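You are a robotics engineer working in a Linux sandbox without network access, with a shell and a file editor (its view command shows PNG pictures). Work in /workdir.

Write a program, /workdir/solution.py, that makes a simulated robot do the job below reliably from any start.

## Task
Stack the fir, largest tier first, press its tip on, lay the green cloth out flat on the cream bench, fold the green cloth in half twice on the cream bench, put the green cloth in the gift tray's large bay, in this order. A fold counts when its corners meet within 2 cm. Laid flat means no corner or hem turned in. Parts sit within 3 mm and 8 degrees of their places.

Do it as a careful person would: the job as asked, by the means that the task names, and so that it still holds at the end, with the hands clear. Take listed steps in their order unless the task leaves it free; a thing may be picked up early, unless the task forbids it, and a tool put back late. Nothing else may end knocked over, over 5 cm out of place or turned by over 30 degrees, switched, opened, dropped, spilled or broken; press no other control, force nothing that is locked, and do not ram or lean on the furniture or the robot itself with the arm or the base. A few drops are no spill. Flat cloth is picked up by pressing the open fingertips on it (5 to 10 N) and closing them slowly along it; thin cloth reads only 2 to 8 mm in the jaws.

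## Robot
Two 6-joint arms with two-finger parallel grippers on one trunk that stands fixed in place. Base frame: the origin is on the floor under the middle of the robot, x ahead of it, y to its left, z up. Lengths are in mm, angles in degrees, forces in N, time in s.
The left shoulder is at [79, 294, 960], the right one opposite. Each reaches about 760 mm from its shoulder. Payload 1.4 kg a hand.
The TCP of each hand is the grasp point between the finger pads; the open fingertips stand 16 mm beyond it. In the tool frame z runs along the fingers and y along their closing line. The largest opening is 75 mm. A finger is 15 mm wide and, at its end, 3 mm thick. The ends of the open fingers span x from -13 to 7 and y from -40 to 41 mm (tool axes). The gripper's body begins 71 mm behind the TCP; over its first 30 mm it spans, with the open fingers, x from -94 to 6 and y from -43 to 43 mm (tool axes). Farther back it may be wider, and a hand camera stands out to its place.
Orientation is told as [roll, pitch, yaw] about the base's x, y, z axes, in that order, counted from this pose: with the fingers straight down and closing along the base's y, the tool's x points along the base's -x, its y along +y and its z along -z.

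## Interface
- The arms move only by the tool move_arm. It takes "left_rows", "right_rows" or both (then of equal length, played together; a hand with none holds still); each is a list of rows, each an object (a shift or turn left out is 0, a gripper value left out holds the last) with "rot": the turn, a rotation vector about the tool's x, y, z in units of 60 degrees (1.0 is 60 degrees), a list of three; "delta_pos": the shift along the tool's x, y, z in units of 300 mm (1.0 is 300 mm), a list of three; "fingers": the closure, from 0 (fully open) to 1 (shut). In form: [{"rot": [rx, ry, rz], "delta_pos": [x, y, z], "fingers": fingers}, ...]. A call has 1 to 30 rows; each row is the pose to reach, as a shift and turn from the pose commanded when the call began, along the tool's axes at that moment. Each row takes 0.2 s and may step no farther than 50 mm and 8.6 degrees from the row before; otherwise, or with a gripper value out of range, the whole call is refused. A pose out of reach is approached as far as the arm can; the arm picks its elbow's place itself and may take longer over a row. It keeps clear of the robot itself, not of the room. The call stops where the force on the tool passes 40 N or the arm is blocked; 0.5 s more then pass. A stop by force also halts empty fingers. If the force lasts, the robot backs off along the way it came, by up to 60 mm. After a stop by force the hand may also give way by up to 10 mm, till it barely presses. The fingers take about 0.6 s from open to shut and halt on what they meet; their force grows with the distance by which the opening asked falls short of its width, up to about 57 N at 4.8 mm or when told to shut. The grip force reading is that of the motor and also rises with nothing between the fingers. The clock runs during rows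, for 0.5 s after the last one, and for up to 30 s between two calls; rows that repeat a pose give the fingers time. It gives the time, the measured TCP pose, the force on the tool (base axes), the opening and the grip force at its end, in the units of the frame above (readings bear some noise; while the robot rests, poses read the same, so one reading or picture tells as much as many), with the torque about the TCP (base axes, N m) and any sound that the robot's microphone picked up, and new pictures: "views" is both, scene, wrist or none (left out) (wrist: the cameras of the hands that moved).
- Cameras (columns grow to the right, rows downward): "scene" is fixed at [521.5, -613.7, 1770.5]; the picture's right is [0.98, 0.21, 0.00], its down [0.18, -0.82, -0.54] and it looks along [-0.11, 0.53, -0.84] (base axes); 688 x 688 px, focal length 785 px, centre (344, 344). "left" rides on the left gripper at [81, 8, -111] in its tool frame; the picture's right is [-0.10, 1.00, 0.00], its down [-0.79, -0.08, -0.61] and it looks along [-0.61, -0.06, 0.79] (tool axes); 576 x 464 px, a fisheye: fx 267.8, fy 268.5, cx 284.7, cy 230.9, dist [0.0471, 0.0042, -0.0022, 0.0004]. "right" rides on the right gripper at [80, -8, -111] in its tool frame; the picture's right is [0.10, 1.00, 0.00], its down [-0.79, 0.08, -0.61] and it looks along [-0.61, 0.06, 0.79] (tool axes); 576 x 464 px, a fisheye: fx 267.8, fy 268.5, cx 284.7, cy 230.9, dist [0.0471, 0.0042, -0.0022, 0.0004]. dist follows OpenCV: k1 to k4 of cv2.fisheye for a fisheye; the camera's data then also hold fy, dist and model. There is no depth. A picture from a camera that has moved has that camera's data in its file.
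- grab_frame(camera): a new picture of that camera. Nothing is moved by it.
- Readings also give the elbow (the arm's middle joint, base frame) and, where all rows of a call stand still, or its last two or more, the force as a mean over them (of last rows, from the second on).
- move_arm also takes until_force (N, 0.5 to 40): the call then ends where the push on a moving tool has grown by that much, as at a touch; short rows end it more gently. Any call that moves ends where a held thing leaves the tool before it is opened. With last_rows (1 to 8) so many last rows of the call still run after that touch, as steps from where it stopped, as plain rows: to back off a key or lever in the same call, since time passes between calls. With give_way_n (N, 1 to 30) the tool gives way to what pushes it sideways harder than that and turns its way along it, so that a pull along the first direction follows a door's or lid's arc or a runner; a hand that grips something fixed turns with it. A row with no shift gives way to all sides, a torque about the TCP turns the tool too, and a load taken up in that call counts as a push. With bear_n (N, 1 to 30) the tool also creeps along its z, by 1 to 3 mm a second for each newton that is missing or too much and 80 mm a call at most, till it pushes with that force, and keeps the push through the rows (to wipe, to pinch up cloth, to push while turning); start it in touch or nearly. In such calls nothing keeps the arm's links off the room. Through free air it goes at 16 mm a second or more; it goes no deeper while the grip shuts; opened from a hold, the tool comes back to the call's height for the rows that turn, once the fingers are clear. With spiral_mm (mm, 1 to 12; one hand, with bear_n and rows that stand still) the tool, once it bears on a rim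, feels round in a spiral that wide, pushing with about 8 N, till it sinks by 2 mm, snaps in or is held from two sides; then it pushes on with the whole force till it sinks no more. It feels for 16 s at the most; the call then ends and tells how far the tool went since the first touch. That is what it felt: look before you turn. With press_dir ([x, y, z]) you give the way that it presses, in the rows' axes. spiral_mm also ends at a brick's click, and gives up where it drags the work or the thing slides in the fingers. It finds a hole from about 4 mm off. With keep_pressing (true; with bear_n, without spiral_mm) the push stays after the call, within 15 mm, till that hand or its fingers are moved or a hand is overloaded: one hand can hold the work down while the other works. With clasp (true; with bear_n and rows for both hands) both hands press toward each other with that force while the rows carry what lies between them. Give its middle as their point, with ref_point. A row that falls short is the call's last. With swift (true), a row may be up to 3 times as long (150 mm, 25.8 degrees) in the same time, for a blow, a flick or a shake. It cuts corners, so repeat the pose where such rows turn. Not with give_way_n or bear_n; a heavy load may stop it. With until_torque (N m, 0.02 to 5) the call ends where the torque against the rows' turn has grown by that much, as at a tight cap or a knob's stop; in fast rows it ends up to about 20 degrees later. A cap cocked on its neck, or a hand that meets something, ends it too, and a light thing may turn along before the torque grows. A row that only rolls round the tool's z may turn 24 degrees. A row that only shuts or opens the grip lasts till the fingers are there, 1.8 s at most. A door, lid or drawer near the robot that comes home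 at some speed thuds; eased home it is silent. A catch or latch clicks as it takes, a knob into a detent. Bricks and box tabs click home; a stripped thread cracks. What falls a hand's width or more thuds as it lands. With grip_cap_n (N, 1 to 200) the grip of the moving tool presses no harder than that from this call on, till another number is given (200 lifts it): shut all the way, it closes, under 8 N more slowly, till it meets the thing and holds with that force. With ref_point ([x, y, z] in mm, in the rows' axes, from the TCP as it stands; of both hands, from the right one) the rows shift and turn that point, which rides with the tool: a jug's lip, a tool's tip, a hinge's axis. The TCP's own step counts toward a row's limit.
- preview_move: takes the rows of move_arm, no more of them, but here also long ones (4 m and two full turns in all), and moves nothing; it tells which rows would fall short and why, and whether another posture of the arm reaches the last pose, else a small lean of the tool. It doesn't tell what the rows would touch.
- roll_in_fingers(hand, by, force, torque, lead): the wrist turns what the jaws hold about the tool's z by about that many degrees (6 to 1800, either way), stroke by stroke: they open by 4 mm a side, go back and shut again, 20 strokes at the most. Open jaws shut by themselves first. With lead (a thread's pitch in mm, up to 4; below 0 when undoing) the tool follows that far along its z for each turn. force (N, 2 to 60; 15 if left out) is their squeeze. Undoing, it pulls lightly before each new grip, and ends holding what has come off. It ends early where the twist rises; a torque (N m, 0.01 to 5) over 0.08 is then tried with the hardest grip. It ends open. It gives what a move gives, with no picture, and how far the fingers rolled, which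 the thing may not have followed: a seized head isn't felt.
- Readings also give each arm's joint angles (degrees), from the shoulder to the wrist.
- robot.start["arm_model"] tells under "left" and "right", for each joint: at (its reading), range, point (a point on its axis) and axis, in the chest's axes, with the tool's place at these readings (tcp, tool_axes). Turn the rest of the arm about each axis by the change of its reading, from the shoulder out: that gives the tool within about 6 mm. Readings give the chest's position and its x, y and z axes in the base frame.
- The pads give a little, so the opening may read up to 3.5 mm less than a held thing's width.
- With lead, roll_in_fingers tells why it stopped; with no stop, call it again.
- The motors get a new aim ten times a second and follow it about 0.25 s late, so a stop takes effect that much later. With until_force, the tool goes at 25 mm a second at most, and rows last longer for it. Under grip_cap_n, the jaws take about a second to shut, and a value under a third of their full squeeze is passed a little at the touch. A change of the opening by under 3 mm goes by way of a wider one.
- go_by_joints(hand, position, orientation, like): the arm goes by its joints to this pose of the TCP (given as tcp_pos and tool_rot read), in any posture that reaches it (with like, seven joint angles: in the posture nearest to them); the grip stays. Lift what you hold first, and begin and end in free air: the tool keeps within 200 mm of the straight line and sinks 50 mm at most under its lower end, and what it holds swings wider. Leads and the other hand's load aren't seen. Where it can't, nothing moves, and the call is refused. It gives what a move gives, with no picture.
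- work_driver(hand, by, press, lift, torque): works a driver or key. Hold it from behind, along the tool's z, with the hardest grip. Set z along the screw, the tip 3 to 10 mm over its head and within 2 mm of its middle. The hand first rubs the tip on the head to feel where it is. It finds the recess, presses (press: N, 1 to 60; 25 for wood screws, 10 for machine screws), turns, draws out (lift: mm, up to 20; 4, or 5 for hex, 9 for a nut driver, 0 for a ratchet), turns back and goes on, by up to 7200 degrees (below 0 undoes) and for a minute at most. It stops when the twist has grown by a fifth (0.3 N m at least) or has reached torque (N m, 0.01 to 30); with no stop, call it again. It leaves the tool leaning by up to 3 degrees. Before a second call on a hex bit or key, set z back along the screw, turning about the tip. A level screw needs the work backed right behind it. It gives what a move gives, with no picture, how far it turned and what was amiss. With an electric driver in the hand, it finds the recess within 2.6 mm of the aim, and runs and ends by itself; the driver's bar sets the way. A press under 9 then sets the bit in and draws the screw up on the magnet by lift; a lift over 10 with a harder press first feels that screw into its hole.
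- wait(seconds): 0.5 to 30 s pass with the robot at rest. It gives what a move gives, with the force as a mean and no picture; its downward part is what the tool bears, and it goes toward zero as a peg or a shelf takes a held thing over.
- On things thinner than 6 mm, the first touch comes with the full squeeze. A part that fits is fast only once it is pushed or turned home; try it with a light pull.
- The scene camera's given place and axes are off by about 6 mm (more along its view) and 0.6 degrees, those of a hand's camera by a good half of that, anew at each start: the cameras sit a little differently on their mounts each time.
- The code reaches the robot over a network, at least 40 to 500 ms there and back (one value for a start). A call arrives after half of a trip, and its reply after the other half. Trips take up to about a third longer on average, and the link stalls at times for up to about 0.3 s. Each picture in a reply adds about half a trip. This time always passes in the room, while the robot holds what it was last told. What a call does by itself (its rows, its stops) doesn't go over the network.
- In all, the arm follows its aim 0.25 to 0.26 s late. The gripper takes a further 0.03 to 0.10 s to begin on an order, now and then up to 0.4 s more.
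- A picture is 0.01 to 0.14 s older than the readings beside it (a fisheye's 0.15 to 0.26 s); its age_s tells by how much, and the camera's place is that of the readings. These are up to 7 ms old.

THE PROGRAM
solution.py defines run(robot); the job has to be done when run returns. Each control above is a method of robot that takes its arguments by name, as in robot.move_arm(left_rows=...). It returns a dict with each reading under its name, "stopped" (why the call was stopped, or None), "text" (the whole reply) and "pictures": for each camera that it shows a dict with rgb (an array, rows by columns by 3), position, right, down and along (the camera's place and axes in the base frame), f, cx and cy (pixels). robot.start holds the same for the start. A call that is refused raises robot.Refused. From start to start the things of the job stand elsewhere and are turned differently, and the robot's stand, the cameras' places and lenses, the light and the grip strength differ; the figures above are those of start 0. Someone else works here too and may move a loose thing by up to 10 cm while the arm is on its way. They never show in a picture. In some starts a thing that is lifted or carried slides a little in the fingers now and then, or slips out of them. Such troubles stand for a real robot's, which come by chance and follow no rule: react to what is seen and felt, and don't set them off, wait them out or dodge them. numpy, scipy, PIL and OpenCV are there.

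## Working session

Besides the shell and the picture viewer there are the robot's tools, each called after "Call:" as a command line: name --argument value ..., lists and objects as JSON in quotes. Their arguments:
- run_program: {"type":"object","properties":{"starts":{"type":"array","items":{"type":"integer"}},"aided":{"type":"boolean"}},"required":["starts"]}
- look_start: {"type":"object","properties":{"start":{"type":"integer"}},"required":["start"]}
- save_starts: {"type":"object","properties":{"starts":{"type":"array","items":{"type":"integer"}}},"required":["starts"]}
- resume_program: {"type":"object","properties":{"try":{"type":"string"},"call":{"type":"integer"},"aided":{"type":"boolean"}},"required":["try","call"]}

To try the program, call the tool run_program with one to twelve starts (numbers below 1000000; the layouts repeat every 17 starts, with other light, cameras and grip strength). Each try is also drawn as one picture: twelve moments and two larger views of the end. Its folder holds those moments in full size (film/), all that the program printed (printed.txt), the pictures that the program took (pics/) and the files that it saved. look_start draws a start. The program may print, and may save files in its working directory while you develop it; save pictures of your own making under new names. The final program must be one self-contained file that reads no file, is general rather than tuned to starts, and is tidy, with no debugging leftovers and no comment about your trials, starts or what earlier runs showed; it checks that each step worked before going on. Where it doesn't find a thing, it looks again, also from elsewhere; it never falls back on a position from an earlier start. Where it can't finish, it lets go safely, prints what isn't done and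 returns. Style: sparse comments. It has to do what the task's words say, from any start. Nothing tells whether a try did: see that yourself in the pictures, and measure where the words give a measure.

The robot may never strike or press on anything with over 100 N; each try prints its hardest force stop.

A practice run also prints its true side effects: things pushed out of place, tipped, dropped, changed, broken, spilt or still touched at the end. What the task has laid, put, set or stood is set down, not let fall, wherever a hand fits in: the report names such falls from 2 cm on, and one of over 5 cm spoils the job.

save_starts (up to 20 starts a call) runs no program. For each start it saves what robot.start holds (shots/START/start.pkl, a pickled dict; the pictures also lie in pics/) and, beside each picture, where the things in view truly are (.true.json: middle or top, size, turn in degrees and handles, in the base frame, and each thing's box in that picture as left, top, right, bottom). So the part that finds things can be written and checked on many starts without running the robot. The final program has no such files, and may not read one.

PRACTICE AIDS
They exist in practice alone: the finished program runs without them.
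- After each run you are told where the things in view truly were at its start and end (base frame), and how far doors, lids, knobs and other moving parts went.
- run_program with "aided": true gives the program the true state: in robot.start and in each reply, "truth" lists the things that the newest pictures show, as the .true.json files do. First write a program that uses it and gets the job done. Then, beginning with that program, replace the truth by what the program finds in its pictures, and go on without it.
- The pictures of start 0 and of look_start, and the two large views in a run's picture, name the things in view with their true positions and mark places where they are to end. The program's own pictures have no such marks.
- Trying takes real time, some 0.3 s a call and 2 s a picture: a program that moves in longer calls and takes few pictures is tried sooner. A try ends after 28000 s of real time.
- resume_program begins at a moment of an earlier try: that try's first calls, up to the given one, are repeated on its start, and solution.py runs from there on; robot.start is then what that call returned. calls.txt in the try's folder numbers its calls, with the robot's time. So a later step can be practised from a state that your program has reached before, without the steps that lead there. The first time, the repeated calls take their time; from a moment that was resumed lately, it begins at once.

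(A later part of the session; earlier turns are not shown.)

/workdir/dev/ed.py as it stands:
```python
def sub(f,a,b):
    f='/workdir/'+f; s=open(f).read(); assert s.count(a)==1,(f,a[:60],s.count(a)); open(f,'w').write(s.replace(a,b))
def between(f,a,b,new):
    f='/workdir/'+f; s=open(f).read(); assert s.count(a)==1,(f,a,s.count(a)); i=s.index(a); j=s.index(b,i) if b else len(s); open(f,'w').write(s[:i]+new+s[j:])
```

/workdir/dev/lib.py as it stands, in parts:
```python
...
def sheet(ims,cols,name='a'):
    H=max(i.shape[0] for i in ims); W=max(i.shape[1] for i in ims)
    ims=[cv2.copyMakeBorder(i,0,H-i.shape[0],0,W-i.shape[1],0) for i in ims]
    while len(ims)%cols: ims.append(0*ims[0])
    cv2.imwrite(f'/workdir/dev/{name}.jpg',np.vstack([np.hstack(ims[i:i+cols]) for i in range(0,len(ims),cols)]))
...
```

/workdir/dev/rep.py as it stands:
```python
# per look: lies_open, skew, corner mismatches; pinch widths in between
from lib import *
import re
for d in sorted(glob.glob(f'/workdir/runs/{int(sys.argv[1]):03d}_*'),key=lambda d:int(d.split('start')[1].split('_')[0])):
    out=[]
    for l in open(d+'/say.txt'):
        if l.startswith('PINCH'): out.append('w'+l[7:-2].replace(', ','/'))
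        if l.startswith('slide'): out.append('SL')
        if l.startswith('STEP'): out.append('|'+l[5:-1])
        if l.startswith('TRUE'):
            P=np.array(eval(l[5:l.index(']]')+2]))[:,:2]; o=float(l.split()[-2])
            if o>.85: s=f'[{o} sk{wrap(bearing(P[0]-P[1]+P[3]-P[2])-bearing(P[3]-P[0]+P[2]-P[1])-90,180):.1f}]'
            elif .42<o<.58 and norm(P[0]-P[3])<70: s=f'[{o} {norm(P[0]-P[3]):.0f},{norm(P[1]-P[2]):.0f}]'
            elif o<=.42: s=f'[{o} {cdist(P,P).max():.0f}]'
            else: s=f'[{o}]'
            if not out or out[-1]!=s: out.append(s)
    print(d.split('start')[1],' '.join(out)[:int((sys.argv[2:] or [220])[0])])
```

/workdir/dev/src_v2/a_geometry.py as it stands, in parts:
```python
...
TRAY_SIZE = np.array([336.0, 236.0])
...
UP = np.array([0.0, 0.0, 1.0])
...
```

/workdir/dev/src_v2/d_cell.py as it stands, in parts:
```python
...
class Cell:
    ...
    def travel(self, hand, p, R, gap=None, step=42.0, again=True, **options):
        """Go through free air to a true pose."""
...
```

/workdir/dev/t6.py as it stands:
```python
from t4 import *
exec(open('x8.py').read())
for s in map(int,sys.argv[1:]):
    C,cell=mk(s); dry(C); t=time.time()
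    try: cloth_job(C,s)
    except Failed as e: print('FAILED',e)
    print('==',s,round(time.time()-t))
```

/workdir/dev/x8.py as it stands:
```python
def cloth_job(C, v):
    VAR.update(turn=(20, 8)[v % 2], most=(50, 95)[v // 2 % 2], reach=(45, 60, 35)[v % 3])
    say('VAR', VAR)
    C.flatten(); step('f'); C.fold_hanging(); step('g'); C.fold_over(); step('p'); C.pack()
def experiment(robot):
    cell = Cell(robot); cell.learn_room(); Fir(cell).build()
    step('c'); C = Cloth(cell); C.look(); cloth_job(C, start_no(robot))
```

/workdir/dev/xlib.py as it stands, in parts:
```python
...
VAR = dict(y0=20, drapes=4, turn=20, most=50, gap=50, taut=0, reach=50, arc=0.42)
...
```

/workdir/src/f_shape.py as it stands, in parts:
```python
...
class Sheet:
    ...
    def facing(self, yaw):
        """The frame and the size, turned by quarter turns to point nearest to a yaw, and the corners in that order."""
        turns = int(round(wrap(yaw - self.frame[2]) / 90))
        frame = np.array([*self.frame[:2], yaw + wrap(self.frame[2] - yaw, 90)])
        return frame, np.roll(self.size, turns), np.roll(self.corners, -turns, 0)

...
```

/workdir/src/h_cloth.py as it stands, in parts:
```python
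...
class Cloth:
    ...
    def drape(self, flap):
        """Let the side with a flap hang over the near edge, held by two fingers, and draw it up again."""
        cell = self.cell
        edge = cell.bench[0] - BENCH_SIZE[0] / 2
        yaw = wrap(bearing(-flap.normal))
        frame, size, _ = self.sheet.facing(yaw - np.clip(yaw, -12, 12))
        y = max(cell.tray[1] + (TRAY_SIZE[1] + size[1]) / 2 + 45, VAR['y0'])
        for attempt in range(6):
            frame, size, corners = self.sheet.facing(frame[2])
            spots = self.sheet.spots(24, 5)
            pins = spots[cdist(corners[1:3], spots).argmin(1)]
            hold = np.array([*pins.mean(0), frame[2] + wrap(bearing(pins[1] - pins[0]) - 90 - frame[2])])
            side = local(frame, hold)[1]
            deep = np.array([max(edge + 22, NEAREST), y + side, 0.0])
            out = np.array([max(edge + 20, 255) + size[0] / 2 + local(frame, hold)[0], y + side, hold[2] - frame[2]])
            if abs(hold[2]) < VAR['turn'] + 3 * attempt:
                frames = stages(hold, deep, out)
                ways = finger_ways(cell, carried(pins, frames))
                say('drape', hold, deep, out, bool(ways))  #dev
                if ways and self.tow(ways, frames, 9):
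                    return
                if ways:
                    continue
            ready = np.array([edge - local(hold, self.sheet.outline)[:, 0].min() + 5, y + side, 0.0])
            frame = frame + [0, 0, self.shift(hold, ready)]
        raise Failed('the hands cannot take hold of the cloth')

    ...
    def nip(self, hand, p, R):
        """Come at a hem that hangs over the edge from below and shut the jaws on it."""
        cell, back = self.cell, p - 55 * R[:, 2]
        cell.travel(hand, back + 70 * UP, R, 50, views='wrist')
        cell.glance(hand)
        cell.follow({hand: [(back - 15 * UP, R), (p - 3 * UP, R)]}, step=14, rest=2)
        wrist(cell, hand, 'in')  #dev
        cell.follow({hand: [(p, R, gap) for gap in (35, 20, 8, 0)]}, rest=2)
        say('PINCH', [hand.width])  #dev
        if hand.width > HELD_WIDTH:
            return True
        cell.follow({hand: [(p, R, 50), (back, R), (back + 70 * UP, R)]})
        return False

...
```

```bash
cd /workdir/dev; python3 - <<'E'
from ed import *
f='src/h_cloth.py'
sub(f,"        y = max(cell.tray[1] + (TRAY_SIZE[1] + size[1]) / 2 + 45, VAR['y0'])\n        for attempt in range(6):\n","        for attempt, y in enumerate((125, 125, 125, 150, 100, 70)):\n")
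sub(f,"frame, size, _ = self.sheet.facing(yaw - np.clip(yaw, -12, 12))","frame = self.sheet.facing(yaw - np.clip(yaw, -12, 12))[0]")
E
for s in 1 8 9 3 15 10; do (python3 t6.py $s 2>&1 | grep -v "margins\|VAR\|PINCH\|^.$\|TIGHT right\|edge" | cut -c1-130 > /tmp/d$s.txt) & done; wait; cat /tmp/d{1,8,9,3,15,10}.txt; nproc
```

```text
shift [489.5 137.7  32.3] [316.7 140.9   0. ] [array([-43.4, 117.2]), array([  12.4, -116.3])] strain 23 23
drape [402.   99.4   3. ] [214.   98.9   0. ] [576.7  98.9  11.8] True
shift [441.5 120.1 -90. ] [377.3 123.1 -40. ] [array([-162.,   -5.]), array([110.,  67.])] strain 46 46
shift [372.6 113.9 -39.9] [328.5 115.6   0. ] [array([-157.8,   67.4]), array([155.8,  17.2])] strain 51 51
drape [442. 124.   0.] [214. 124.   0.] [524.8 124.    0.1] True
plan [404. 125.   0.] [360. 125.   0.] [('right', array([ 0.,  0., 90.]), array([-30.,   0.,  90.])), ('left', array([ 0.,  0., 90
   TIGHT left [439.   45.5 828. ] 16 13
   TIGHT left [427.1 110.3 986.6] 22 9
== 1 26
shift [454.6 209.5  27.3] [309.6 142.7   0. ] [array([-39.9, 119.6]), array([  15.3, -114.1])] strain 28 28
drape [394.5  95.   -1.5] [214.   95.8   0. ] [578.6  95.8   9.3] True
shift [441.5 120.1 -90. ] [377.3 123.1 -40. ] [array([-162.,   -5.]), array([110.,  67.])] strain 46 46
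shift [372.6 113.9 -39.9] [328.5 115.6   0. ] [array([-157.8,   67.4]), array([155.8,  17.2])] strain 51 51
drape [442. 124.   0.] [214. 124.   0.] [524.8 124.    0.1] True
plan [404. 125.   0.] [360. 125.   0.] [('right', array([ 0.,  0., 90.]), array([-30.,   0.,  90.])), ('left', array([ 0.,  0., 90
   TIGHT left [428.6 502.6 826.4] 0 123
   TIGHT left [464.   95.5 828. ] 22 12
== 8 25
shift [478.5 210.4  27.3] [357.1 144.1   0. ] [array([-95.4, 132.1]), array([  11.5, -113. ])] strain 28 28
drape [442.   93.1  -3.2] [239.   92.9   0. ] [579.9  92.9   8.2] True
shift [441.5 120.1 -90. ] [405.  123.1 -40. ] [array([-162.,   -5.]), array([158.,  19.])] strain 49 49
shift [400.4 113.9 -39.9] [378.5 115.6   0. ] [array([-158.6,   -6.4]), array([155.8,  17.2])] strain 54 54
drape [492. 124.   0.] [239. 124.   0.] [524.8 124.    0.1] True
plan [404. 125.   0.] [360. 125.   0.] [('right', array([ 0.,  0., 90.]), array([-30.,   0.,  90.])), ('left', array([ 0.,  0., 90
   TIGHT left [418.6 502.6 826.4] -1 117
== 9 26
shift [555.8 132.6  47.2] [417.6 141.4   0. ] [array([-45.4, 121.7]), array([   9.6, -116.9])] strain 23 23
drape [502.   93.4   0. ] [289.   93.9   0. ] [611.2  93.9   8.9] True
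shift [473.5 120.1 -90. ] [425.9 125.5   0. ] [array([-162.,   -5.]), array([158.,  19.])] strain 49 49
drape [542. 124.   0.] [289. 124.   0.] [557. 124.  -0.] True
plan [436. 125.   0.] [360. 125.   0.] [('right', array([ 0.,  0., 90.]), array([-30.,   0.,  90.])), ('left', array([ 0.,  0., 90
   TIGHT left [359.1 402.6 826.4] 9 5
   TIGHT left [427.1 110.3 986.6] 22 9
== 3 26
shift [563.4 250.1  39.6] [412.7 141.2  39.6] [array([-24. , -32.8])] strain 65 65
shift [412.7 141.2  39.6] [412.7 141.2   0. ] [array([ 32.5, 118.8]), array([  83.3, -119.7])] strain 44 44
drape [494.5  95.6  -1.5] [289.   95.8   0. ] [610.1  95.8   9.2] True
shift [473.5 120.1 -90. ] [425.9 125.5   0. ] [array([-162.,   -5.]), array([158.,  19.])] strain 49 49
drape [542. 124.   0.] [289. 124.   0.] [557. 124.  -0.] True
plan [436. 125.   0.] [360. 125.   0.] [('right', array([ 0.,  0., 90.]), array([-30.,   0.,  90.])), ('left', array([ 0.,  0., 90
== 15 25
shift [442.  270.   41.6] [315.3 143.    0. ] [array([-40.9, 116.9]), array([   8.5, -115.5])] strain 33 31
drape [402.   99.2   3. ] [214.   98.9   0. ] [577.8  98.9  11.8] True
shift [441.5 120.1 -90. ] [325.9 125.5   0. ] [array([-162.,   -5.]), array([110.,  67.])] strain 46 46
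drape [442. 124.   0.] [214. 124.   0.] [525. 124.  -0.] True
plan [404. 125.   0.] [360. 125.   0.] [('right', array([ 0.,  0., 90.]), array([-30.,   0.,  90.])), ('left', array([ 0.,  0., 90
== 10 25
2
```

```bash
cd /workdir/dev; python3 - <<'E'
from ed import *
sub('src/h_cloth.py',"cell.travel(hand, back + 70 * UP, R, 50, views='wrist')","cell.travel(hand, back + 20 * R[:, 2] + 65 * UP, R, 50, views='wrist')")
E
./build.sh dev/xlib.py dev/x8.py
```

```text
1940 solution.py
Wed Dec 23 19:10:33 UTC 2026
```

Call:
run_program --starts '[0,1,2,3,5,7,8,9,10,12]' --aided true

```text
start 0: the program ran to its end; ended at 546 s after 281 calls; force stops 0; side effects: none; picture: runs/023_start0/film.png
truly, at the start (base frame, mm): largest fir tier middle [271.0, 13.0, 748.0], turned 148.0 degrees; large fir tier middle [526.0, -23.0, 748.0], turned -95.0 degrees; middle fir tier middle [359.0, 57.0, 748.0], turned -61.0 degrees; small fir tier middle [607.0, -57.0, 748.0], turned -74.0 degrees; smallest fir tier middle [395.0, -84.0, 748.0], turned -167.0 degrees; fir tip middle [454.0, -74.0, 755.0], turned 111.0 degrees; green cloth middle [484.0, 314.0, 742.0], its own corners [[339.0, 469.0, 741.0], [555.0, 278.0, 742.0], [652.0, 175.0, 741.0], [537.0, 334.0, 741.0]], 65% lying open; cream bench top [507.0, 55.0, 740.0], turned -90.0 degrees; gift tray's large bay top [482.0, -240.0, 745.0], turned -90.0 degrees; fir tree foot middle [317.0, -190.0, 809.0], turned -90.0 degrees; gift tray middle [432.0, -240.0, 755.0], turned -90.0 degrees
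truly, at the end (base frame, mm): largest fir tier middle [319.0, -195.0, 787.0], turned 128.0 degrees; large fir tier middle [319.0, -195.0, 804.0], turned -152.0 degrees; middle fir tier middle [319.0, -195.0, 821.0], turned -118.0 degrees; small fir tier middle [319.0, -195.0, 838.0], turned -127.0 degrees; smallest fir tier middle [319.0, -195.0, 855.0], turned 154.0 degrees; fir tip middle [319.0, -194.0, 880.0], turned 83.0 degrees; green cloth middle [490.0, -226.0, 754.0], its own corners [[435.0, -137.0, 746.0], [406.0, -134.0, 748.0], [413.0, -162.0, 761.0], [421.0, -191.0, 757.0]], 26% lying open; cream bench top [507.0, 55.0, 740.0], turned -90.0 degrees; gift tray's large bay top [482.0, -240.0, 745.0], turned -90.0 degrees; fir tree foot middle [319.0, -194.0, 809.0], turned -90.0 degrees; gift tray middle [432.0, -240.0, 755.0], turned -90.0 degrees

start 1: the program ran to its end; ended at 210 s after 120 calls; force stops 0; side effects: none; picture: runs/023_start1/film.png
truly, at the start (base frame, mm): largest fir tier middle [375.0, -70.0, 748.0], turned -91.0 degrees; large fir tier middle [572.0, -104.0, 748.0], turned 12.0 degrees; middle fir tier middle [238.0, -157.0, 748.0], turned -81.0 degrees; small fir tier middle [218.0, -70.0, 748.0], turned -119.0 degrees; smallest fir tier middle [432.0, -144.0, 748.0], turned -145.0 degrees; fir tip middle [357.0, -156.0, 755.0], turned 7.0 degrees; green cloth middle [472.0, 143.0, 742.0], its own corners [[288.0, 251.0, 741.0], [550.0, 129.0, 742.0], [672.0, 55.0, 741.0], [516.0, 178.0, 741.0]], 65% lying open; cream bench top [457.0, -45.0, 740.0], turned -90.0 degrees; gift tray's large bay top [432.0, -340.0, 745.0], turned -90.0 degrees; fir tree foot middle [267.0, -290.0, 809.0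], turned -90.0 degrees; gift tray middle [382.0, -340.0, 755.0], turned -90.0 degrees
truly, at the end (base frame, mm): largest fir tier middle [265.0, -293.0, 787.0], turned -136.0 degrees; large fir tier middle [265.0, -293.0, 804.0], turned -67.0 degrees; middle fir tier middle [265.0, -293.0, 821.0], turned -87.0 degrees; small fir tier middle [265.0, -293.0, 838.0], turned -103.0 degrees; smallest fir tier middle [265.0, -293.0, 855.0], turned 174.0 degrees; fir tip middle [257.0, -383.0, 753.0], turned -135.0 degrees; green cloth middle [472.0, 143.0, 742.0], its own corners [[288.0, 251.0, 741.0], [550.0, 129.0, 742.0], [672.0, 55.0, 741.0], [516.0, 178.0, 741.0]], 65% lying open; cream bench top [457.0, -45.0, 740.0], turned -90.0 degrees; gift tray's large bay top [432.0, -340.0, 745.0], turned -90.0 degrees; fir tree foot middle [265.0, -293.0, 809.0], turned -90.0 degrees; gift tray middle [382.0, -340.0, 755.0], turned -90.0 degrees
<run_path>.Failed: the tip is out of reach

start 2: the program ran to its end; ended at 573 s after 268 calls; force stops 0; side effects: play cloth is still touched; picture: runs/023_start2/film.png
truly, at the start (base frame, mm): largest fir tier middle [478.0, -87.0, 748.0], turned 127.0 degrees; large fir tier middle [691.0, -71.0, 748.0], turned -129.0 degrees; middle fir tier middle [393.0, -137.0, 748.0], turned 168.0 degrees; small fir tier middle [556.0, -177.0, 748.0], turned -100.0 degrees; smallest fir tier middle [566.0, -78.0, 748.0], turned 65.0 degrees; fir tip middle [331.0, -121.0, 755.0], turned -26.0 degrees; green cloth middle [519.0, 178.0, 742.0], its own corners [[338.0, 290.0, 741.0], [597.0, 162.0, 742.0], [717.0, 88.0, 741.0], [563.0, 213.0, 741.0]], 65% lying open; cream bench top [557.0,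 -45.0, 740.0], turned -90.0 degrees; gift tray's large bay top [532.0, -340.0, 745.0], turned -90.0 degrees; fir tree foot middle [367.0, -290.0, 809.0], turned -90.0 degrees; gift tray middle [482.0, -340.0, 755.0], turned -90.0 degrees
truly, at the end (base frame, mm): largest fir tier middle [366.0, -293.0, 787.0], turned 74.0 degrees; large fir tier middle [367.0, -293.0, 804.0], turned 173.0 degrees; middle fir tier middle [367.0, -293.0, 821.0], turned 173.0 degrees; small fir tier middle [367.0, -293.0, 838.0], turned -154.0 degrees; smallest fir tier middle [367.0, -293.0, 855.0], turned 0.0 degrees; fir tip middle [367.0, -292.0, 880.0], turned -40.0 degrees; green cloth middle [431.0, 66.0, 842.0], its own corners [[485.0, 67.0, 741.0], [459.0, 60.0, 741.0], [394.0, 71.0, 747.0], [426.0, 6.0, 780.0]], 12% lying open; cream bench top [557.0, -45.0, 740.0], turned -90.0 degrees; gift tray's large bay top [532.0, -340.0, 745.0], turned -90.0 degrees; fir tree foot middle [367.0, -293.0, 809.0], turned -90.0 degrees; gift tray middle [482.0, -340.0, 755.0], turned -90.0 degrees
<run_path>.Failed: the right hand did not get hold of the cloth

start 3: the program ran to its end; ended at 508 s after 262 calls; force stops 0; side effects: play cloth is still touched; picture: runs/023_start3/film.png
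truly, at the start (base frame, mm): largest fir tier middle [432.0, -137.0, 748.0], turned -89.0 degrees; large fir tier middle [564.0, -148.0, 748.0], turned -126.0 degrees; middle fir tier middle [327.0, -132.0, 748.0], turned 52.0 degrees; small fir tier middle [583.0, -225.0, 748.0], turned -55.0 degrees; smallest fir tier middle [685.0, -131.0, 748.0], turned 111.0 degrees; fir tip middle [463.0, -201.0, 755.0], turned -3.0 degrees; green cloth middle [538.0, 130.0, 742.0], its own corners [[334.0, 189.0, 741.0], [617.0, 135.0, 742.0], [753.0, 97.0, 741.0], [573.0, 173.0, 741.0]], 65% lying open; cream bench top [557.0, -95.0, 740.0], turned -90.0 degrees; gift tray's large bay top [532.0, -390.0, 745.0], turned -90.0 degrees; fir tree foot middle [367.0, -340.0, 809.0], turned -90.0 degrees; gift tray middle [482.0, -390.0, 755.0], turned -90.0 degrees
truly, at the end (base frame, mm): largest fir tier middle [364.0, -347.0, 787.0], turned -121.0 degrees; large fir tier middle [363.0, -347.0, 804.0], turned 158.0 degrees; middle fir tier middle [364.0, -346.0, 821.0], turned 23.0 degrees; small fir tier middle [364.0, -346.0, 838.0], turned -120.0 degrees; smallest fir tier middle [364.0, -346.0, 855.0], turned 7.0 degrees; fir tip middle [363.0, -346.0, 880.0], turned -36.0 degrees; green cloth middle [450.0, 58.0, 841.0], its own corners [[509.0, 34.0, 792.0], [494.0, 17.0, 792.0], [507.0, 88.0, 741.0], [504.0, 67.0, 741.0]], 11% lying open; cream bench top [557.0, -95.0, 740.0], turned -90.0 degrees; gift tray's large bay top [532.0, -390.0, 745.0], turned -90.0 degrees; fir tree foot middle [363.0, -346.0, 809.0], turned -89.0 degrees; gift tray middle [482.0, -390.0, 755.0], turned -90.0 degrees
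<run_path>.Failed: the right hand did not get hold of the cloth

start 5: the program ran to its end; ended at 435 s after 222 calls; force stops 0; side effects: none; picture: runs/023_start5/film.png
truly, at the start (base frame, mm): largest fir tier middle [279.0, -166.0, 748.0], turned -103.0 degrees; large fir tier middle [584.0, -195.0, 748.0], turned -146.0 degrees; middle fir tier middle [373.0, -122.0, 748.0], turned 84.0 degrees; small fir tier middle [365.0, -205.0, 748.0], turned 163.0 degrees; smallest fir tier middle [511.0, -167.0, 748.0], turned 164.0 degrees; fir tip middle [296.0, -99.0, 755.0], turned 82.0 degrees; green cloth middle [413.0, 158.0, 742.0], its own corners [[284.0, 326.0, 741.0], [481.0, 115.0, 742.0], [568.0, 4.0, 741.0], [464.0, 179.0, 741.0]], 64% lying open; cream bench top [457.0, -95.0, 740.0], turned -90.0 degrees; gift tray's large bay top [432.0, -390.0, 745.0], turned -90.0 degrees; fir tree foot middle [267.0, -340.0, 809.0], turned -90.0 degrees; gift tray middle [382.0, -390.0, 755.0], turned -90.0 degrees
truly, at the end (base frame, mm): largest fir tier middle [263.0, -345.0, 787.0], turned -147.0 degrees; large fir tier middle [263.0, -345.0, 804.0], turned 131.0 degrees; middle fir tier middle [263.0, -345.0, 821.0], turned 43.0 degrees; small fir tier middle [263.0, -345.0, 838.0], turned 133.0 degrees; smallest fir tier middle [264.0, -345.0, 855.0], turned 93.0 degrees; fir tip middle [263.0, -345.0, 880.0], turned 27.0 degrees; green cloth middle [316.0, 68.0, 741.0], its own corners [[176.0, -112.0, 741.0], [455.0, -121.0, 741.0], [448.0, 254.0, 741.0], [269.0, 137.0, 741.0]], 88% lying open; cream bench top [457.0, -95.0, 740.0], turned -90.0 degrees; gift tray's large bay top [432.0, -390.0, 745.0], turned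 -90.0 degrees; fir tree foot middle [264.0, -345.0, 809.0], turned -89.0 degrees; gift tray middle [382.0, -390.0, 755.0], turned -90.0 degrees
<run_path>.Failed: the hands cannot take hold of the cloth

start 7: the program ran to its end; ended at 608 s after 313 calls; force stops 0; side effects: none; picture: runs/023_start7/film.png
truly, at the start (base frame, mm): largest fir tier middle [641.0, -30.0, 748.0], turned -56.0 degrees; large fir tier middle [544.0, 17.0, 748.0], turned 99.0 degrees; middle fir tier middle [354.0, -75.0, 748.0], turned 154.0 degrees; small fir tier middle [446.0, 55.0, 748.0], turned 50.0 degrees; smallest fir tier middle [513.0, -57.0, 748.0], turned 66.0 degrees; fir tip middle [325.0, 54.0, 755.0], turned -18.0 degrees; green cloth middle [519.0, 316.0, 742.0], its own corners [[353.0, 448.0, 741.0], [595.0, 290.0, 742.0], [705.0, 203.0, 741.0], [567.0, 345.0, 741.0]], 65% lying open; cream bench top [557.0, 55.0, 740.0], turned -90.0 degrees; gift tray's large bay top [532.0, -240.0, 745.0], turned -90.0 degrees; fir tree foot middle [367.0, -190.0, 809.0], turned -90.0 degrees; gift tray middle [482.0, -240.0, 755.0], turned -90.0 degrees
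truly, at the end (base frame, mm): largest fir tier middle [368.0, -195.0, 787.0], turned -89.0 degrees; large fir tier middle [368.0, -195.0, 804.0], turned 66.0 degrees; middle fir tier middle [368.0, -195.0, 821.0], turned 147.0 degrees; small fir tier middle [368.0, -195.0, 838.0], turned -15.0 degrees; smallest fir tier middle [368.0, -195.0, 855.0], turned 16.0 degrees; fir tip middle [367.0, -194.0, 880.0], turned -69.0 degrees; green cloth middle [518.0, -255.0, 755.0], its own corners [[439.0, -168.0, 746.0], [441.0, -170.0, 747.0], [473.0, -159.0, 749.0], [481.0, -258.0, 746.0]], 24% lying open; cream bench top [557.0, 55.0, 740.0], turned -90.0 degrees; gift tray's large bay top [532.0, -240.0, 745.0], turned -90.0 degrees; gift tray middle [482.0, -240.0, 755.0], turned -90.0 degrees; fir tree foot middle [367.0, -194.0, 809.0], turned -89.0 degrees

start 8: the program ran to its end; ended at 348 s after 219 calls; force stops 0; side effects: none; picture: runs/023_start8/film.png
truly, at the start (base frame, mm): largest fir tier middle [301.0, -116.0, 748.0], turned -109.0 degrees; large fir tier middle [508.0, -49.0, 748.0], turned 95.0 degrees; middle fir tier middle [414.0, -72.0, 748.0], turned 128.0 degrees; small fir tier middle [339.0, 7.0, 748.0], turned 163.0 degrees; smallest fir tier middle [234.0, -13.0, 748.0], turned -100.0 degrees; fir tip middle [421.0, -3.0, 755.0], turned -134.0 degrees; green cloth middle [438.0, 216.0, 742.0], its own corners [[271.0, 347.0, 741.0], [514.0, 191.0, 742.0], [626.0, 105.0, 741.0], [486.0, 245.0, 741.0]], 65% lying open; cream bench top [457.0, 5.0, 740.0], turned -90.0 degrees; gift tray's large bay top [432.0, -290.0, 745.0], turned -90.0 degrees; fir tree foot middle [267.0, -240.0, 809.0], turned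 -90.0 degrees; gift tray middle [382.0, -290.0, 755.0], turned -90.0 degrees
truly, at the end (base frame, mm): largest fir tier middle [261.0, -265.0, 787.0], turned -125.0 degrees; large fir tier middle [262.0, -264.0, 804.0], turned -123.0 degrees; middle fir tier middle [262.0, -264.0, 821.0], turned 47.0 degrees; small fir tier middle [262.0, -264.0, 838.0], turned 107.0 degrees; smallest fir tier middle [261.0, -264.0, 855.0], turned -56.0 degrees; fir tip middle [234.0, -327.0, 753.0], turned 66.0 degrees; green cloth middle [438.0, 216.0, 742.0], its own corners [[271.0, 347.0, 741.0], [514.0, 191.0, 742.0], [626.0, 105.0, 741.0], [486.0, 245.0, 741.0]], 65% lying open; cream bench top [457.0, 5.0, 740.0], turned -90.0 degrees; gift tray's large bay top [431.0, -291.0, 745.0], turned -90.0 degrees; fir tree foot middle [261.0, -264.0, 809.0], turned -93.0 degrees; gift tray middle [381.0, -291.0, 755.0], turned -90.0 degrees
<run_path>.Failed: the tip is out of reach

start 9: the program ran to its end; ended at 535 s after 257 calls; force stops 0; side effects: none; picture: runs/023_start9/film.png
truly, at the start (base frame, mm): largest fir tier middle [274.0, -114.0, 748.0], turned -19.0 degrees; large fir tier middle [567.0, -85.0, 748.0], turned 95.0 degrees; middle fir tier middle [229.0, 69.0, 748.0], turned -93.0 degrees; small fir tier middle [452.0, -54.0, 748.0], turned 97.0 degrees; smallest fir tier middle [372.0, -100.0, 748.0], turned 77.0 degrees; fir tip middle [452.0, 3.0, 755.0], turned 105.0 degrees; green cloth middle [462.0, 218.0, 742.0], its own corners [[297.0, 351.0, 741.0], [538.0, 192.0, 742.0], [648.0, 104.0, 741.0], [511.0, 246.0, 741.0]], 65% lying open; cream bench top [507.0, 5.0, 740.0], turned -90.0 degrees; gift tray's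 large bay top [482.0, -290.0, 745.0], turned -90.0 degrees; fir tree foot middle [317.0, -240.0, 809.0], turned -90.0 degrees; gift tray middle [432.0, -290.0, 755.0], turned -90.0 degrees
truly, at the end (base frame, mm): largest fir tier middle [316.0, -243.0, 787.0], turned -46.0 degrees; large fir tier middle [316.0, -243.0, 804.0], turned 36.0 degrees; middle fir tier middle [316.0, -243.0, 821.0], turned -24.0 degrees; small fir tier middle [316.0, -243.0, 838.0], turned -152.0 degrees; smallest fir tier middle [316.0, -243.0, 855.0], turned 48.0 degrees; fir tip middle [316.0, -242.0, 879.0], turned 31.0 degrees; green cloth middle [511.0, -291.0, 758.0], its own corners [[446.0, -234.0, 746.0], [465.0, -221.0, 746.0], [450.0, -213.0, 764.0], [440.0, -223.0, 766.0]], 22% lying open; cream bench top [507.0, 5.0, 740.0], turned -90.0 degrees; gift tray's large bay top [482.0, -290.0, 745.0], turned -90.0 degrees; fir tree foot middle [316.0, -242.0, 809.0], turned -90.0 degrees; gift tray middle [432.0, -290.0, 755.0], turned -90.0 degrees

start 10: the program ran to its end; ended at 516 s after 231 calls; force stops 0; side effects: none; picture: runs/023_start10/film.png
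truly, at the start (base frame, mm): largest fir tier middle [305.0, -36.0, 748.0], turned -11.0 degrees; large fir tier middle [604.0, 63.0, 748.0], turned 107.0 degrees; middle fir tier middle [206.0, 28.0, 748.0], turned -92.0 degrees; small fir tier middle [394.0, 55.0, 748.0], turned -117.0 degrees; smallest fir tier middle [381.0, -61.0, 748.0], turned 118.0 degrees; fir tip middle [279.0, 42.0, 755.0], turned 130.0 degrees; green cloth middle [427.0, 270.0, 742.0], its own corners [[229.0, 348.0, 741.0], [507.0, 268.0, 742.0], [638.0, 217.0, 741.0], [465.0, 310.0, 741.0]], 65% lying open; cream bench top [457.0, 55.0, 740.0], turned -90.0 degrees; gift tray's large bay top [432.0, -240.0, 745.0], turned -90.0 degrees; fir tree foot middle [267.0, -190.0, 809.0], turned -90.0 degrees; gift tray middle [382.0, -240.0, 755.0], turned -90.0 degrees
truly, at the end (base frame, mm): largest fir tier middle [264.0, -210.0, 787.0], turned -39.0 degrees; large fir tier middle [264.0, -210.0, 804.0], turned -69.0 degrees; middle fir tier middle [264.0, -210.0, 821.0], turned -65.0 degrees; small fir tier middle [264.0, -210.0, 838.0], turned 175.0 degrees; smallest fir tier middle [265.0, -210.0, 855.0], turned 83.0 degrees; fir tip middle [296.0, -301.0, 754.0], turned -74.0 degrees; green cloth middle [427.0, 270.0, 742.0], its own corners [[229.0, 348.0, 741.0], [507.0, 268.0, 742.0], [638.0, 217.0, 741.0], [465.0, 310.0, 741.0]], 65% lying open; cream bench top [457.0, 55.0, 740.0], turned -90.0 degrees; gift tray's large bay top [432.0, -241.0, 745.0], turned -90.0 degrees; fir tree foot middle [264.0, -210.0, 809.0], turned -90.0 degrees; gift tray middle [382.0, -241.0, 755.0], turned -90.0 degrees
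<run_path>.Failed: the tip is out of reach

start 12: the program ran to its end; ended at 673 s after 358 calls; force stops 0; side effects: none; picture: runs/023_start12/film.png
truly, at the start (base frame, mm): largest fir tier middle [412.0, -43.0, 748.0], turned 80.0 degrees; large fir tier middle [508.0, -81.0, 748.0], turned 107.0 degrees; middle fir tier middle [310.0, -87.0, 748.0], turned -36.0 degrees; small fir tier middle [646.0, -115.0, 748.0], turned -69.0 degrees; smallest fir tier middle [495.0, 1.0, 748.0], turned 158.0 degrees; fir tip middle [341.0, -5.0, 755.0], turned 101.0 degrees; green cloth middle [459.0, 219.0, 742.0], its own corners [[281.0, 335.0, 741.0], [537.0, 201.0, 742.0], [656.0, 125.0, 741.0], [504.0, 253.0, 741.0]], 65% lying open; cream bench top [507.0, 5.0, 740.0], turned -90.0 degrees; gift tray's large bay top [482.0, -290.0, 745.0], turned -90.0 degrees; fir tree foot middle [317.0, -240.0, 809.0], turned -90.0 degrees; gift tray middle [432.0, -290.0, 755.0], turned -90.0 degrees
truly, at the end (base frame, mm): largest fir tier middle [311.0, -266.0, 787.0], turned 5.0 degrees; large fir tier middle [311.0, -266.0, 804.0], turned 47.0 degrees; middle fir tier middle [311.0, -266.0, 821.0], turned -89.0 degrees; small fir tier middle [311.0, -266.0, 838.0], turned -180.0 degrees; smallest fir tier middle [311.0, -265.0, 855.0], turned -16.0 degrees; fir tip middle [312.0, -265.0, 880.0], turned 36.0 degrees; green cloth middle [501.0, -289.0, 758.0], its own corners [[431.0, -247.0, 746.0], [449.0, -227.0, 746.0], [436.0, -203.0, 747.0], [421.0, -226.0, 746.0]], 23% lying open; cream bench top [507.0, 5.0, 740.0], turned -90.0 degrees; gift tray's large bay top [482.0, -291.0, 745.0], turned -90.0 degrees; gift tray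 middle [432.0, -291.0, 755.0], turned -90.0 degrees; fir tree foot middle [311.0, -265.0, 809.0], turned -90.0 degrees
```

```bash
cd /workdir; cat src/e_fir.py
```

```text
# ----------------------------------------------------------------- the fir

class Part:
    """A turned piece, as rings of (radius, height)."""

    def __init__(self, name, *rings):
        self.name, self.radius, self.height = name, rings[0][0], rings[-1][1]
        circle = heading(np.arange(0, 360, 5))
        self.points = np.vstack([at(radius * circle, z) for radius, z in rings])

    def outline(self, view, base, R=np.eye(3), swell=0.0):
        scale = 1 + swell / self.radius
        pixels = view.project(base + (self.points * [scale, scale, 1]) @ R.T)
        normals = heading(np.arange(0, 360, 10))
        return pixels[(pixels @ normals.T).argmax(0)], normals


TIERS = [Part(name + ' tier', (radius, 0.0), (radius, 6.7), (radius - 9, 17.0)) for name, radius in
         (('largest', 29.0), ('large', 25.7), ('middle', 22.5), ('small', 19.2), ('smallest', 16.0))]
TIP = Part('tip', (13.0, 0.0), (13.0, 10.0), (1.0, 31.0))
FOOT = Part('foot', (42.0, 0.0), (42.0, 14.0))
POST_RADIUS = 4.0
POST_TOP_Z = TRAY_FLOOR_Z + 128
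FIRST_SEAT_Z = TRAY_FLOOR_Z + 35
FIR_ENVELOPE = ((30, FIRST_SEAT_Z + 30), (23, FIRST_SEAT_Z + 62), (16, FIRST_SEAT_Z + 118))


def fit_part(view, part, centre, spread=3.0):
    """Where a part stands on the bench, how much wider it looks than it is, and how well it fits."""
    def draw(x):
        return part.outline(view, at(centre + x[:2], BENCH_Z), swell=x[2])

    x, _, matched = fit_edges(view.red, view.blind, draw, np.diag([spread ** 2, spread ** 2, 4.0]), 12, noise=0.5)
    return centre + x[:2], x[2], matched.mean()


def green_spots(view):
    """Middle and radius of each small round green thing, taken to stand on the bench."""
    spots, green = [], cv2.GaussianBlur(view.green, (0, 0), 1.0)
    # The higher levels part neighbours that touch in the picture; the cloth's squares are too pale for them.
    for level, core in ((0.06, 0.17), (0.14, 0.35), (0.3, 0.37)):
        for contour in cv2.findContours(np.uint8(green > level), cv2.RETR_EXTERNAL, cv2.CHAIN_APPROX_NONE)[0]:
            if len(contour) < 16 or cv2.contourArea(contour) < 30:
                continue
            points = view.cast(contour[:, 0], BENCH_Z + 4)
            away = unit(points.mean(0) - view.t[:2])
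            depth, across = points @ away, points @ perp(away)
            radius = np.ptp(across) / 2
            centre = (depth.min() + radius) * away + (across.min() + radius) * perp(away)
            if not 9 < radius < 38 or np.ptp(depth) > 130 or any(norm(centre - spot) < 15 for spot, _ in spots):
                continue
            fits = [(part, *fit_part(view, part, centre)) for part in TIERS + [TIP] if -9.1 < part.radius - radius < 5]
            part, centre, swell, quality = max(fits, key=lambda fit: fit[3] - 0.1 * abs(fit[2]))
            inside = cv2.fillPoly(np.zeros(green.shape, np.uint8), [contour], 1) > 0
            if quality > 0.6 and np.percentile(green[inside], 85) > core and view.blind[inside].mean() < 0.3:
                spots.append((centre, part.radius + swell + 0.4))
    return spots


def find_foot(view, tray):
    """The middle of the dark red disc in the tray, or None."""
    cells = place(tray, grid(-TRAY_SIZE / 2, TRAY_SIZE / 2, 2.0))
    redness = np.float32(view.sample(view.green, at(cells, TRAY_FLOOR_Z + FOOT.height)))
    redness = np.float32(redness < np.median(redness) - 0.07)
    disc = np.float32(cv2.getStructuringElement(cv2.MORPH_ELLIPSE, (41, 41)))
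    cover = cv2.filter2D(redness, -1, disc / disc.sum(), borderType=cv2.BORDER_CONSTANT)
    if cover.max() < 0.3:
        return None
    centre = cells[np.unravel_index(cover.argmax(), cover.shape)]
    x = fit_edges(view.grey, view.blind, lambda x: FOOT.outline(view, at(centre + x, TRAY_FLOOR_Z)), 9 * np.eye(2), 20)[0]
    return centre + x


def find_post_top(view, guess):
    """The middle of the post's pale end in a hand's view, or None."""
    cells = guess + grid([-16, -16], [16, 16], 0.5)
    plan = np.log(np.maximum(view.sample(view.red, at(cells, POST_TOP_Z)), 0) + 30)
    circle = heading(np.arange(0, 360, 15))
    index = grid([0, 0], plan.shape, 1)[..., None, ::-1]
    drop = pick(plan, index + circle * 2 * (POST_RADIUS - 1.2)) - pick(plan, index + circle * 2 * (POST_RADIUS + 1.2))
    score = np.clip(drop, -0.3, 0.3).mean(-1)
    centre = cells[np.unravel_index(score.argmax(), score.shape)]

    def draw(x):
        rim = at(centre + x[:2] + (POST_RADIUS + x[2]) * circle, POST_TOP_Z)
        return view.project(rim), view.normals(rim, -circle)

    x, _, matched = fit_edges(view.red, view.blind, draw, np.diag([0.5, 0.5, 0.04]), 15, noise=0.5)
    say('   post top', centre + x[:2], 'from', guess, round(score.max(), 2), matched.mean(), round(x[2], 2))  #dev
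    return centre + x[:2] if score.max() > 0.15 and matched.mean() > 0.7 else None


class Fir:
    """Stacks the tiers on the post and presses the tip on."""

    # Leaning back, the gripper's body passes beside the post and the camera looks down it.
    THREADING_LEANS = (-21, -17, -25)
    FETCHING_LEANS = (0, 15, 28, 36, 42, 46, 49)

    def __init__(self, cell):
        self.cell = cell
        self.loose = TIERS + [TIP]

    def build(self):
        cell = self.cell
        self.survey(cell.camera)
        seat = FIRST_SEAT_Z
        for part in TIERS + [TIP]:
            for _ in range(8):
                felt = self.mount(part, seat)
                if felt and self.seen_seated(seat):
                    break
                self.survey()
                if part not in cell.parts and (felt or self.seen_seated(seat)):
                    break
            else:
                raise Failed(f'the {part.name} is not on the fir')
            self.loose.remove(part)
            seat += part.height
        if 'snap' not in cell.heard:
            raise Failed('the tip did not snap onto the post')

    def survey(self, view=None):
        """Find the foot and the loose parts; a hand looks for what the scene camera misses."""
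        cell = self.cell
        view = view or cell.overlook(cell.bench_points())
        cell.parts = {}
        self.note_foot(view)
        self.note_parts(view, self.loose)
        cell.warm_up(cell.right)
        for hand, x, y, lean in ((cell.right, 400, -80, 22), (cell.right, 300, -200, 0), (cell.right, 420, -330, 25),
                                 (cell.left, 380, 60, 15), (cell.left, 380, 280, 15)):
            missing = [part for part in self.loose if part not in cell.parts]
            if not missing and cell.post is not None:
                break
            cell.warm_up(hand)
            cell.make_way(cell.other(hand))
            p = np.array([x, cell.bench[1] + y, 940.0])
            cell.travel(hand, p, attitude(bearing(p - SHOULDER[hand.side]), lean), 75, views='wrist')
            view = cell.glance(hand)
            self.note_foot(view)
            self.note_parts(view, missing)
        say('survey', cell.post, {p.name: c for p, c in cell.parts.items()})  #dev

    def note_foot(self, view):
        if self.cell.post is None:
            self.cell.post = find_foot(view, self.cell.tray)

    def note_parts(self, view, parts, near=None):
        """Tell some parts in a view by their size. Returns those seen."""
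        cell = self.cell
        taken = [centre for part, centre in cell.parts.items() if part not in parts]
        spots = [(centre, radius) for centre, radius in green_spots(view)
                 if cell.on_bench(centre, -10) and (near is None or norm(centre - near) < 130)
                 and all(norm(centre - other) > 25 for other in taken) and not self.behind_post(view, centre)]
        say('   spots', [(np.round(c, 1).tolist(), round(float(r), 1)) for c, r in spots])  #dev
        if not spots:
            return []
        misfit = np.array([[abs(part.radius - radius) / (3 if norm(cell.parts.get(part, 0) - centre) < 15 else 1)
                            for centre, radius in spots] for part in parts])
        seen = {parts[i]: spots[j][0] for i, j in zip(*linear_sum_assignment(np.minimum(misfit, 3) ** 2))
                if misfit[i, j] < (2.5 if near is None else 1.2)}
        cell.parts = {part: centre for part, centre in cell.parts.items()
                      if all(norm(centre - other) > 15 for other in seen.values())} | seen
        return list(seen)

    def behind_post(self, view, centre):
        if self.cell.post is None:
            return False
        stack = np.array([[*self.cell.post, FIRST_SEAT_Z + 17 * k, 8] for k in range(7 - len(self.loose))])
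        return screened(view.t, at(centre, BENCH_Z + 8), stack)

    @staticmethod
    def hold_pose(centre, z, R):
        """The pose at which the fingertips' lowest corner is level with a part's base, on its diameter."""
        return at(centre, z) - lowest_corner(R) * [0.3, 0.3, 1], R

    def best_attitude(self, hand, part, centre, leans, heights, prefer=None):
        """The merit and rotation of the roomiest way to hold a part at some heights over a place."""
        cell, best = self.cell, (-np.inf, None)
        radial = bearing(centre - SHOULDER[hand.side][:2])
        for rank, lean in enumerate(leans):
            for twist in range(-110, 111, 10):
                R = attitude(radial + twist, lean)
                poses = [self.hold_pose(centre, z, R) for z in heights]
                spare = min(slack(hand.side, *pose) for pose in poses)
                if spare < -8:
                    continue
                room = min(cell.clearance(hand, *pose, self.opening(part), centre, alone=True) for pose in poses)
                merit = min(room, 16) + 0.4 * min(spare, 12) - 1.5 * rank - 0.03 * abs(twist - (prefer or 0))
                if room > 3 and merit > best[0] and all(hand.reaches(*pose) for pose in poses):
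                    best = merit, R
        return best

    @staticmethod
    def opening(part):
        return min(75.0, 2 * part.radius + 20)

    def mount(self, part, seat):
        cell, hand = self.cell, self.cell.right
        if part not in cell.parts or cell.post is None:
            return False
        heights = (BENCH_Z, BENCH_Z + 45, BENCH_Z + 80)
        R = self.best_attitude(hand, part, cell.parts[part], self.THREADING_LEANS, heights, 50)[1]
        if R is None:
            if not self.fetch(part):
                return False
            R = self.best_attitude(hand, part, cell.parts[part], self.THREADING_LEANS, heights, 50)[1]
        held = R is not None and self.pick_up(hand, part, R)
        return held and self.thread(hand, part, held, seat)

    def fetch(self, part):
        """Bring a part that lies awkwardly to a free place where the right hand can take it."""
        cell = self.cell
        heights = (BENCH_Z, BENCH_Z + 45)
        ways = [(*self.best_attitude(hand, part, cell.parts[part], self.FETCHING_LEANS + self.THREADING_LEANS, heights), hand)
                for hand in cell.hands]
        _, R, hand = max(ways, key=lambda way: way[0] + 3 * (way[2] is cell.right))
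        if R is None:
            raise Failed(f'the {part.name} is out of reach')
        cell.warm_up(hand)
        spot, there = self.free_place(hand, part, np.degrees(np.arcsin(-R[2, 0])), cell.parts[part])
        say('fetch', part.name, hand.side, spot)  #dev
        return self.pick_up(hand, part, R) and self.put_down(hand, part, spot, there)

    def free_place(self, hand, part, lean, near):
        """A roomy place beside the tray, and the rotation with which the hand sets a part there."""
        cell, heights = self.cell, (BENCH_Z, BENCH_Z + 45)
        others = [centre for other, centre in cell.parts.items() if other is not part]
        places = []
        for spot in place(cell.tray, grid([-100, TRAY_SIZE[1] / 2 + 45], [260, TRAY_SIZE[1] / 2 + 200], 20).reshape(-1, 2)):
            room = min([norm(spot - centre) for centre in others] + [110])
            if room > 66 and norm(spot - SHOULDER['right'][:2]) < 545:
                places.append((room - 0.1 * norm(spot - near), spot))
        for _, spot in sorted(places, key=lambda entry: -entry[0]):
            R = self.best_attitude(hand, part, spot, [lean], heights)[1]
            if R is not None and self.best_attitude(cell.right, part, spot, self.THREADING_LEANS[:1], heights, 50)[0] > 16:
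                return spot, R
        raise Failed(f'there is no free place for the {part.name}')

    def holds(self, hand, part):
        return -5 < hand.width - 2 * part.radius < 2

    def put_down(self, hand, part, spot, R):
        cell = self.cell
        cell.travel(hand, *self.hold_pose(spot, BENCH_Z + 42, R), step=30)
        kept = self.holds(hand, part)
        if kept:
            cell.press({hand: self.hold_pose(spot, BENCH_Z, R)}, 2.0)
            cell.grip(hand, self.opening(part))
            cell.glide(hand, *self.hold_pose(spot, BENCH_Z + 45, R), step=20)
            cell.parts[part] = spot
        hand.load = 0.0
        return kept

    def pick_up(self, hand, part, R):
        """Take a part by its rim. Returns its base and axes in the hand's frame, or None."""
        cell = self.cell
        cell.make_way(cell.other(hand))
        planned = cell.parts[part]
        say('pick', part.name, hand.side, planned, Rotation.from_matrix(R @ DOWN).as_euler('xyz', degrees=True))  #dev
        cell.travel(hand, *self.hold_pose(planned, BENCH_Z + 45 + max(0, -70 * R[2, 0]), R), 75, views='wrist')
        if part not in self.note_parts(cell.glance(hand), self.loose, planned) or norm(cell.parts[part] - planned) > 12:
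            return None
        centre = cell.parts[part]
        if cell.clearance(hand, *self.hold_pose(centre, BENCH_Z, R), self.opening(part), centre) < 0:
            return None
        del cell.parts[part]
        cell.glide(hand, *self.hold_pose(centre, BENCH_Z + 36, R), self.opening(part))
        cell.press({hand: self.hold_pose(centre, BENCH_Z, R)}, 2.0)
        cell.drive({hand: [(*hand.aim, gap) for gap in (2 * part.radius + 3, 0, 0)]})
        p, grasp = hand.pose
        if self.holds(hand, part):
            cell.glide(hand, *self.hold_pose(centre, BENCH_Z + 45, R), step=15)
        if not self.holds(hand, part):
            cell.grip(hand, self.opening(part))
            cell.glide(hand, *self.hold_pose(centre, BENCH_Z + 45, R), step=20)
            return None
        hand.load = part.radius
        return (at(centre, BENCH_Z) - at(p, self.hold_pose(centre, BENCH_Z, R)[0][2])) @ grasp * [1, 0, 1], grasp.T

    def see_held(self, view, part, held):
        """The held part's base in the hand's frame as the hand's view shows it, or None."""
        (p, R), (base, axes) = view.hand, held

        def draw(x):
            return part.outline(view, p + R @ base + at(x, 0.0), R @ axes, x[2])

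        x, _, matched = fit_edges(view.red, view.blind, draw, np.diag([6.0, 6.0, 0.3]), 12, noise=0.5)
        say('   held', base, x, round(matched.mean(), 2))  #dev
        return base + at(x, 0.0) @ R if matched.mean() > 0.5 else None

    def sight(self, hand, part, held, R):
        """Look at the post's end and the held part in one picture. Returns the part's base, or None."""
        cell = self.cell
        for aside in (48, 60, 40):
            spot = cell.post - aside * unit(R[:2, 0])
            cell.travel(hand, at(spot, POST_TOP_Z + 14) - R @ held[0], R, step=30, views='wrist')
            if not self.holds(hand, part):
                return None
            view = cell.glance(hand)
            base, top = self.see_held(view, part, held), find_post_top(view, cell.post)
            stash(cell, 'sight', view, post=cell.post, top=top, held=held, base=base, part=part.name)  #dev
            if top is None:
                foot = find_foot(view, cell.tray)
                cell.post = cell.post if foot is None else foot
            else:
                cell.post = top
                if base is not None:
                    return base
        return None

    def thread(self, hand, part, held, seat):
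        """Slide a held part down the post and let go of it on its seat."""
        cell = self.cell
        lean = np.degrees(np.arcsin(-held[1][0, 2]))
        R = self.best_attitude(hand, part, cell.post, [lean], (seat, POST_TOP_Z + 15), 50)[1]
        if R is None:
            raise Failed('the post is out of reach')
        R = turn(np.degrees(np.cross(R @ held[1][:, 2], UP))) @ R

        def over(z):
            return at(cell.post, z) - R @ base, R

        def height():
            p, now = hand.pose
            return (p + now @ base)[2]

        for attempt in range(5):
            base = self.sight(hand, part, held, R)
            if base is None:
                break
            cell.follow({hand: [over(POST_TOP_Z + 12), over(POST_TOP_Z + 6)]}, step=14, rest=2, views='wrist')
            cell.glance(hand)
            nudge = 1.5 * heading(120 * attempt) * (attempt > 1)
            for _ in range(5):
                off = cell.post + nudge - (hand.pose[0] + hand.pose[1] @ base)[:2]
                say('   off', off)  #dev
                if norm(off) < 0.6:
                    break
                cell.drive({hand: [(hand.aim[0] + at(0.8 * off, 0.0), hand.aim[1], 0)]})
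            drop = height() - POST_TOP_Z + 6
            cell.drive({hand: [(hand.aim[0] - k * drop * UP, hand.aim[1], 0) for k in (0.25, 0.5, 0.75, 1, 1, 1)]})
            if self.press_home(hand, over(seat), height) if part is TIP else self.slide_down(hand, part, over, height, seat):
                cell.glide(hand, *over(height()))
                cell.grip(hand, self.opening(part))
                hand.load = 0.0
                cell.glide(hand, *over(POST_TOP_Z + 35), step=25)
                return True
            cell.glide(hand, *over(POST_TOP_Z + 14), step=10)
        if self.holds(hand, part):
            self.put_down(hand, part, *self.free_place(hand, part, lean, cell.post))
        hand.load = 0.0
        return False

    def slide_down(self, hand, part, over, height, seat):
        for z in (POST_TOP_Z - 12, seat - 1.5, seat - 6):
            self.cell.glide(hand, *over(z), step=10, rest=2)
            if not self.holds(hand, part) or height() > POST_TOP_Z - 7:
                return False
            if height() < seat + 4:
                break
        return height() < seat + 8

    def press_home(self, hand, pose, height):
        """Push the tip down. Once it is low on the post it is never lifted, as the fir would come along."""
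        cell = self.cell
        for force in (5, 10, 15, 20):
            cell.glide(hand, *hand.pushing(*pose, force), step=3, rest=2)
            if 'snap' in cell.heard and force >= 15:
                break
            if 'snap' not in cell.heard and force >= 10 and height() > POST_TOP_Z - 3:
                return False
        return True

    def seen_seated(self, seat):
        """Whether the scene camera sees the post covered just over a seat."""
        cell = self.cell
        across = perp(unit(cell.post - cell.camera.t[:2]))
        points = at(along(cell.post - 6 * across, cell.post + 6 * across, 1), seat + 3)
        view = cell.overlook(points)
        say('   seated', view.sample(view.green, points).min())  #dev
        return view.sample(view.green, points).min() > 0.06
```

```bash
cd /workdir/dev; python3 rep.py 23 330
```

```text
0 |c [0.65] |d [0.65] [0.94 sk21.3] |d [0.92 sk19.5] [0.88 sk19.8] [1.0 sk0.3] |f w2.0/1.8 [0.52] |g [0.52] w13.2 [0.32 88] |p [0.32 89] [0.25 90] w8.8 w0.0 w0.0 w2.0 [0.26 59]
1 
2 |c [0.65] |d [0.66] [0.96 sk23.0] |d [0.89 sk19.5] [1.0 sk-0.3] |f w1.9/1.6 [0.53] |g [0.51] w2.8 [0.25 13] |p [0.29 27] [0.25 26] w7.1 w0.0 w0.0 w0.0
3 |c [0.65] |d [0.64] [0.93 sk22.1] |d [0.9 sk17.8] [0.99 sk-0.2] |f w2.0/1.7 [0.52] |g [0.51] w11.9 [0.25 61] |p [0.24 62] w2.4 w0.0 w0.0 w0.0
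5 |c [0.64] |d [0.67] [0.66] [0.94 sk21.7] |d [0.94 sk21.7] [0.9 sk20.8] [0.88 sk21.1]
7 |c [0.65] |d [0.64] [0.93 sk21.8] |d [0.89 sk21.7] [1.0 sk1.1] |f w1.9/1.9 [0.52] |g [0.51] [0.49] w1.7 [0.28 211] |p [0.26 171] w7.7 w7.0 [0.24 99]
8 
9 |c [0.65] |d [0.65] [0.95 sk21.5] |d [0.92 sk18.3] [0.9 sk19.5] [0.98 sk-0.2] |f w1.9/1.9 [0.52] |g [0.52] w2.5 [0.29 29] |p [0.27 29] w3.6 w0.0 w1.8 [0.22 25]
10 
12 |c [0.65] |d [0.66] [0.93 sk22.8] |d [0.94 sk19.2] [0.92 sk21.6] [1.0 sk0.4] |f w2.0/1.7 [0.52] |g [0.5] w2.9 [0.29 22] |p [0.25 21] w5.5 w0.0 w2.6 [0.23 44]
```

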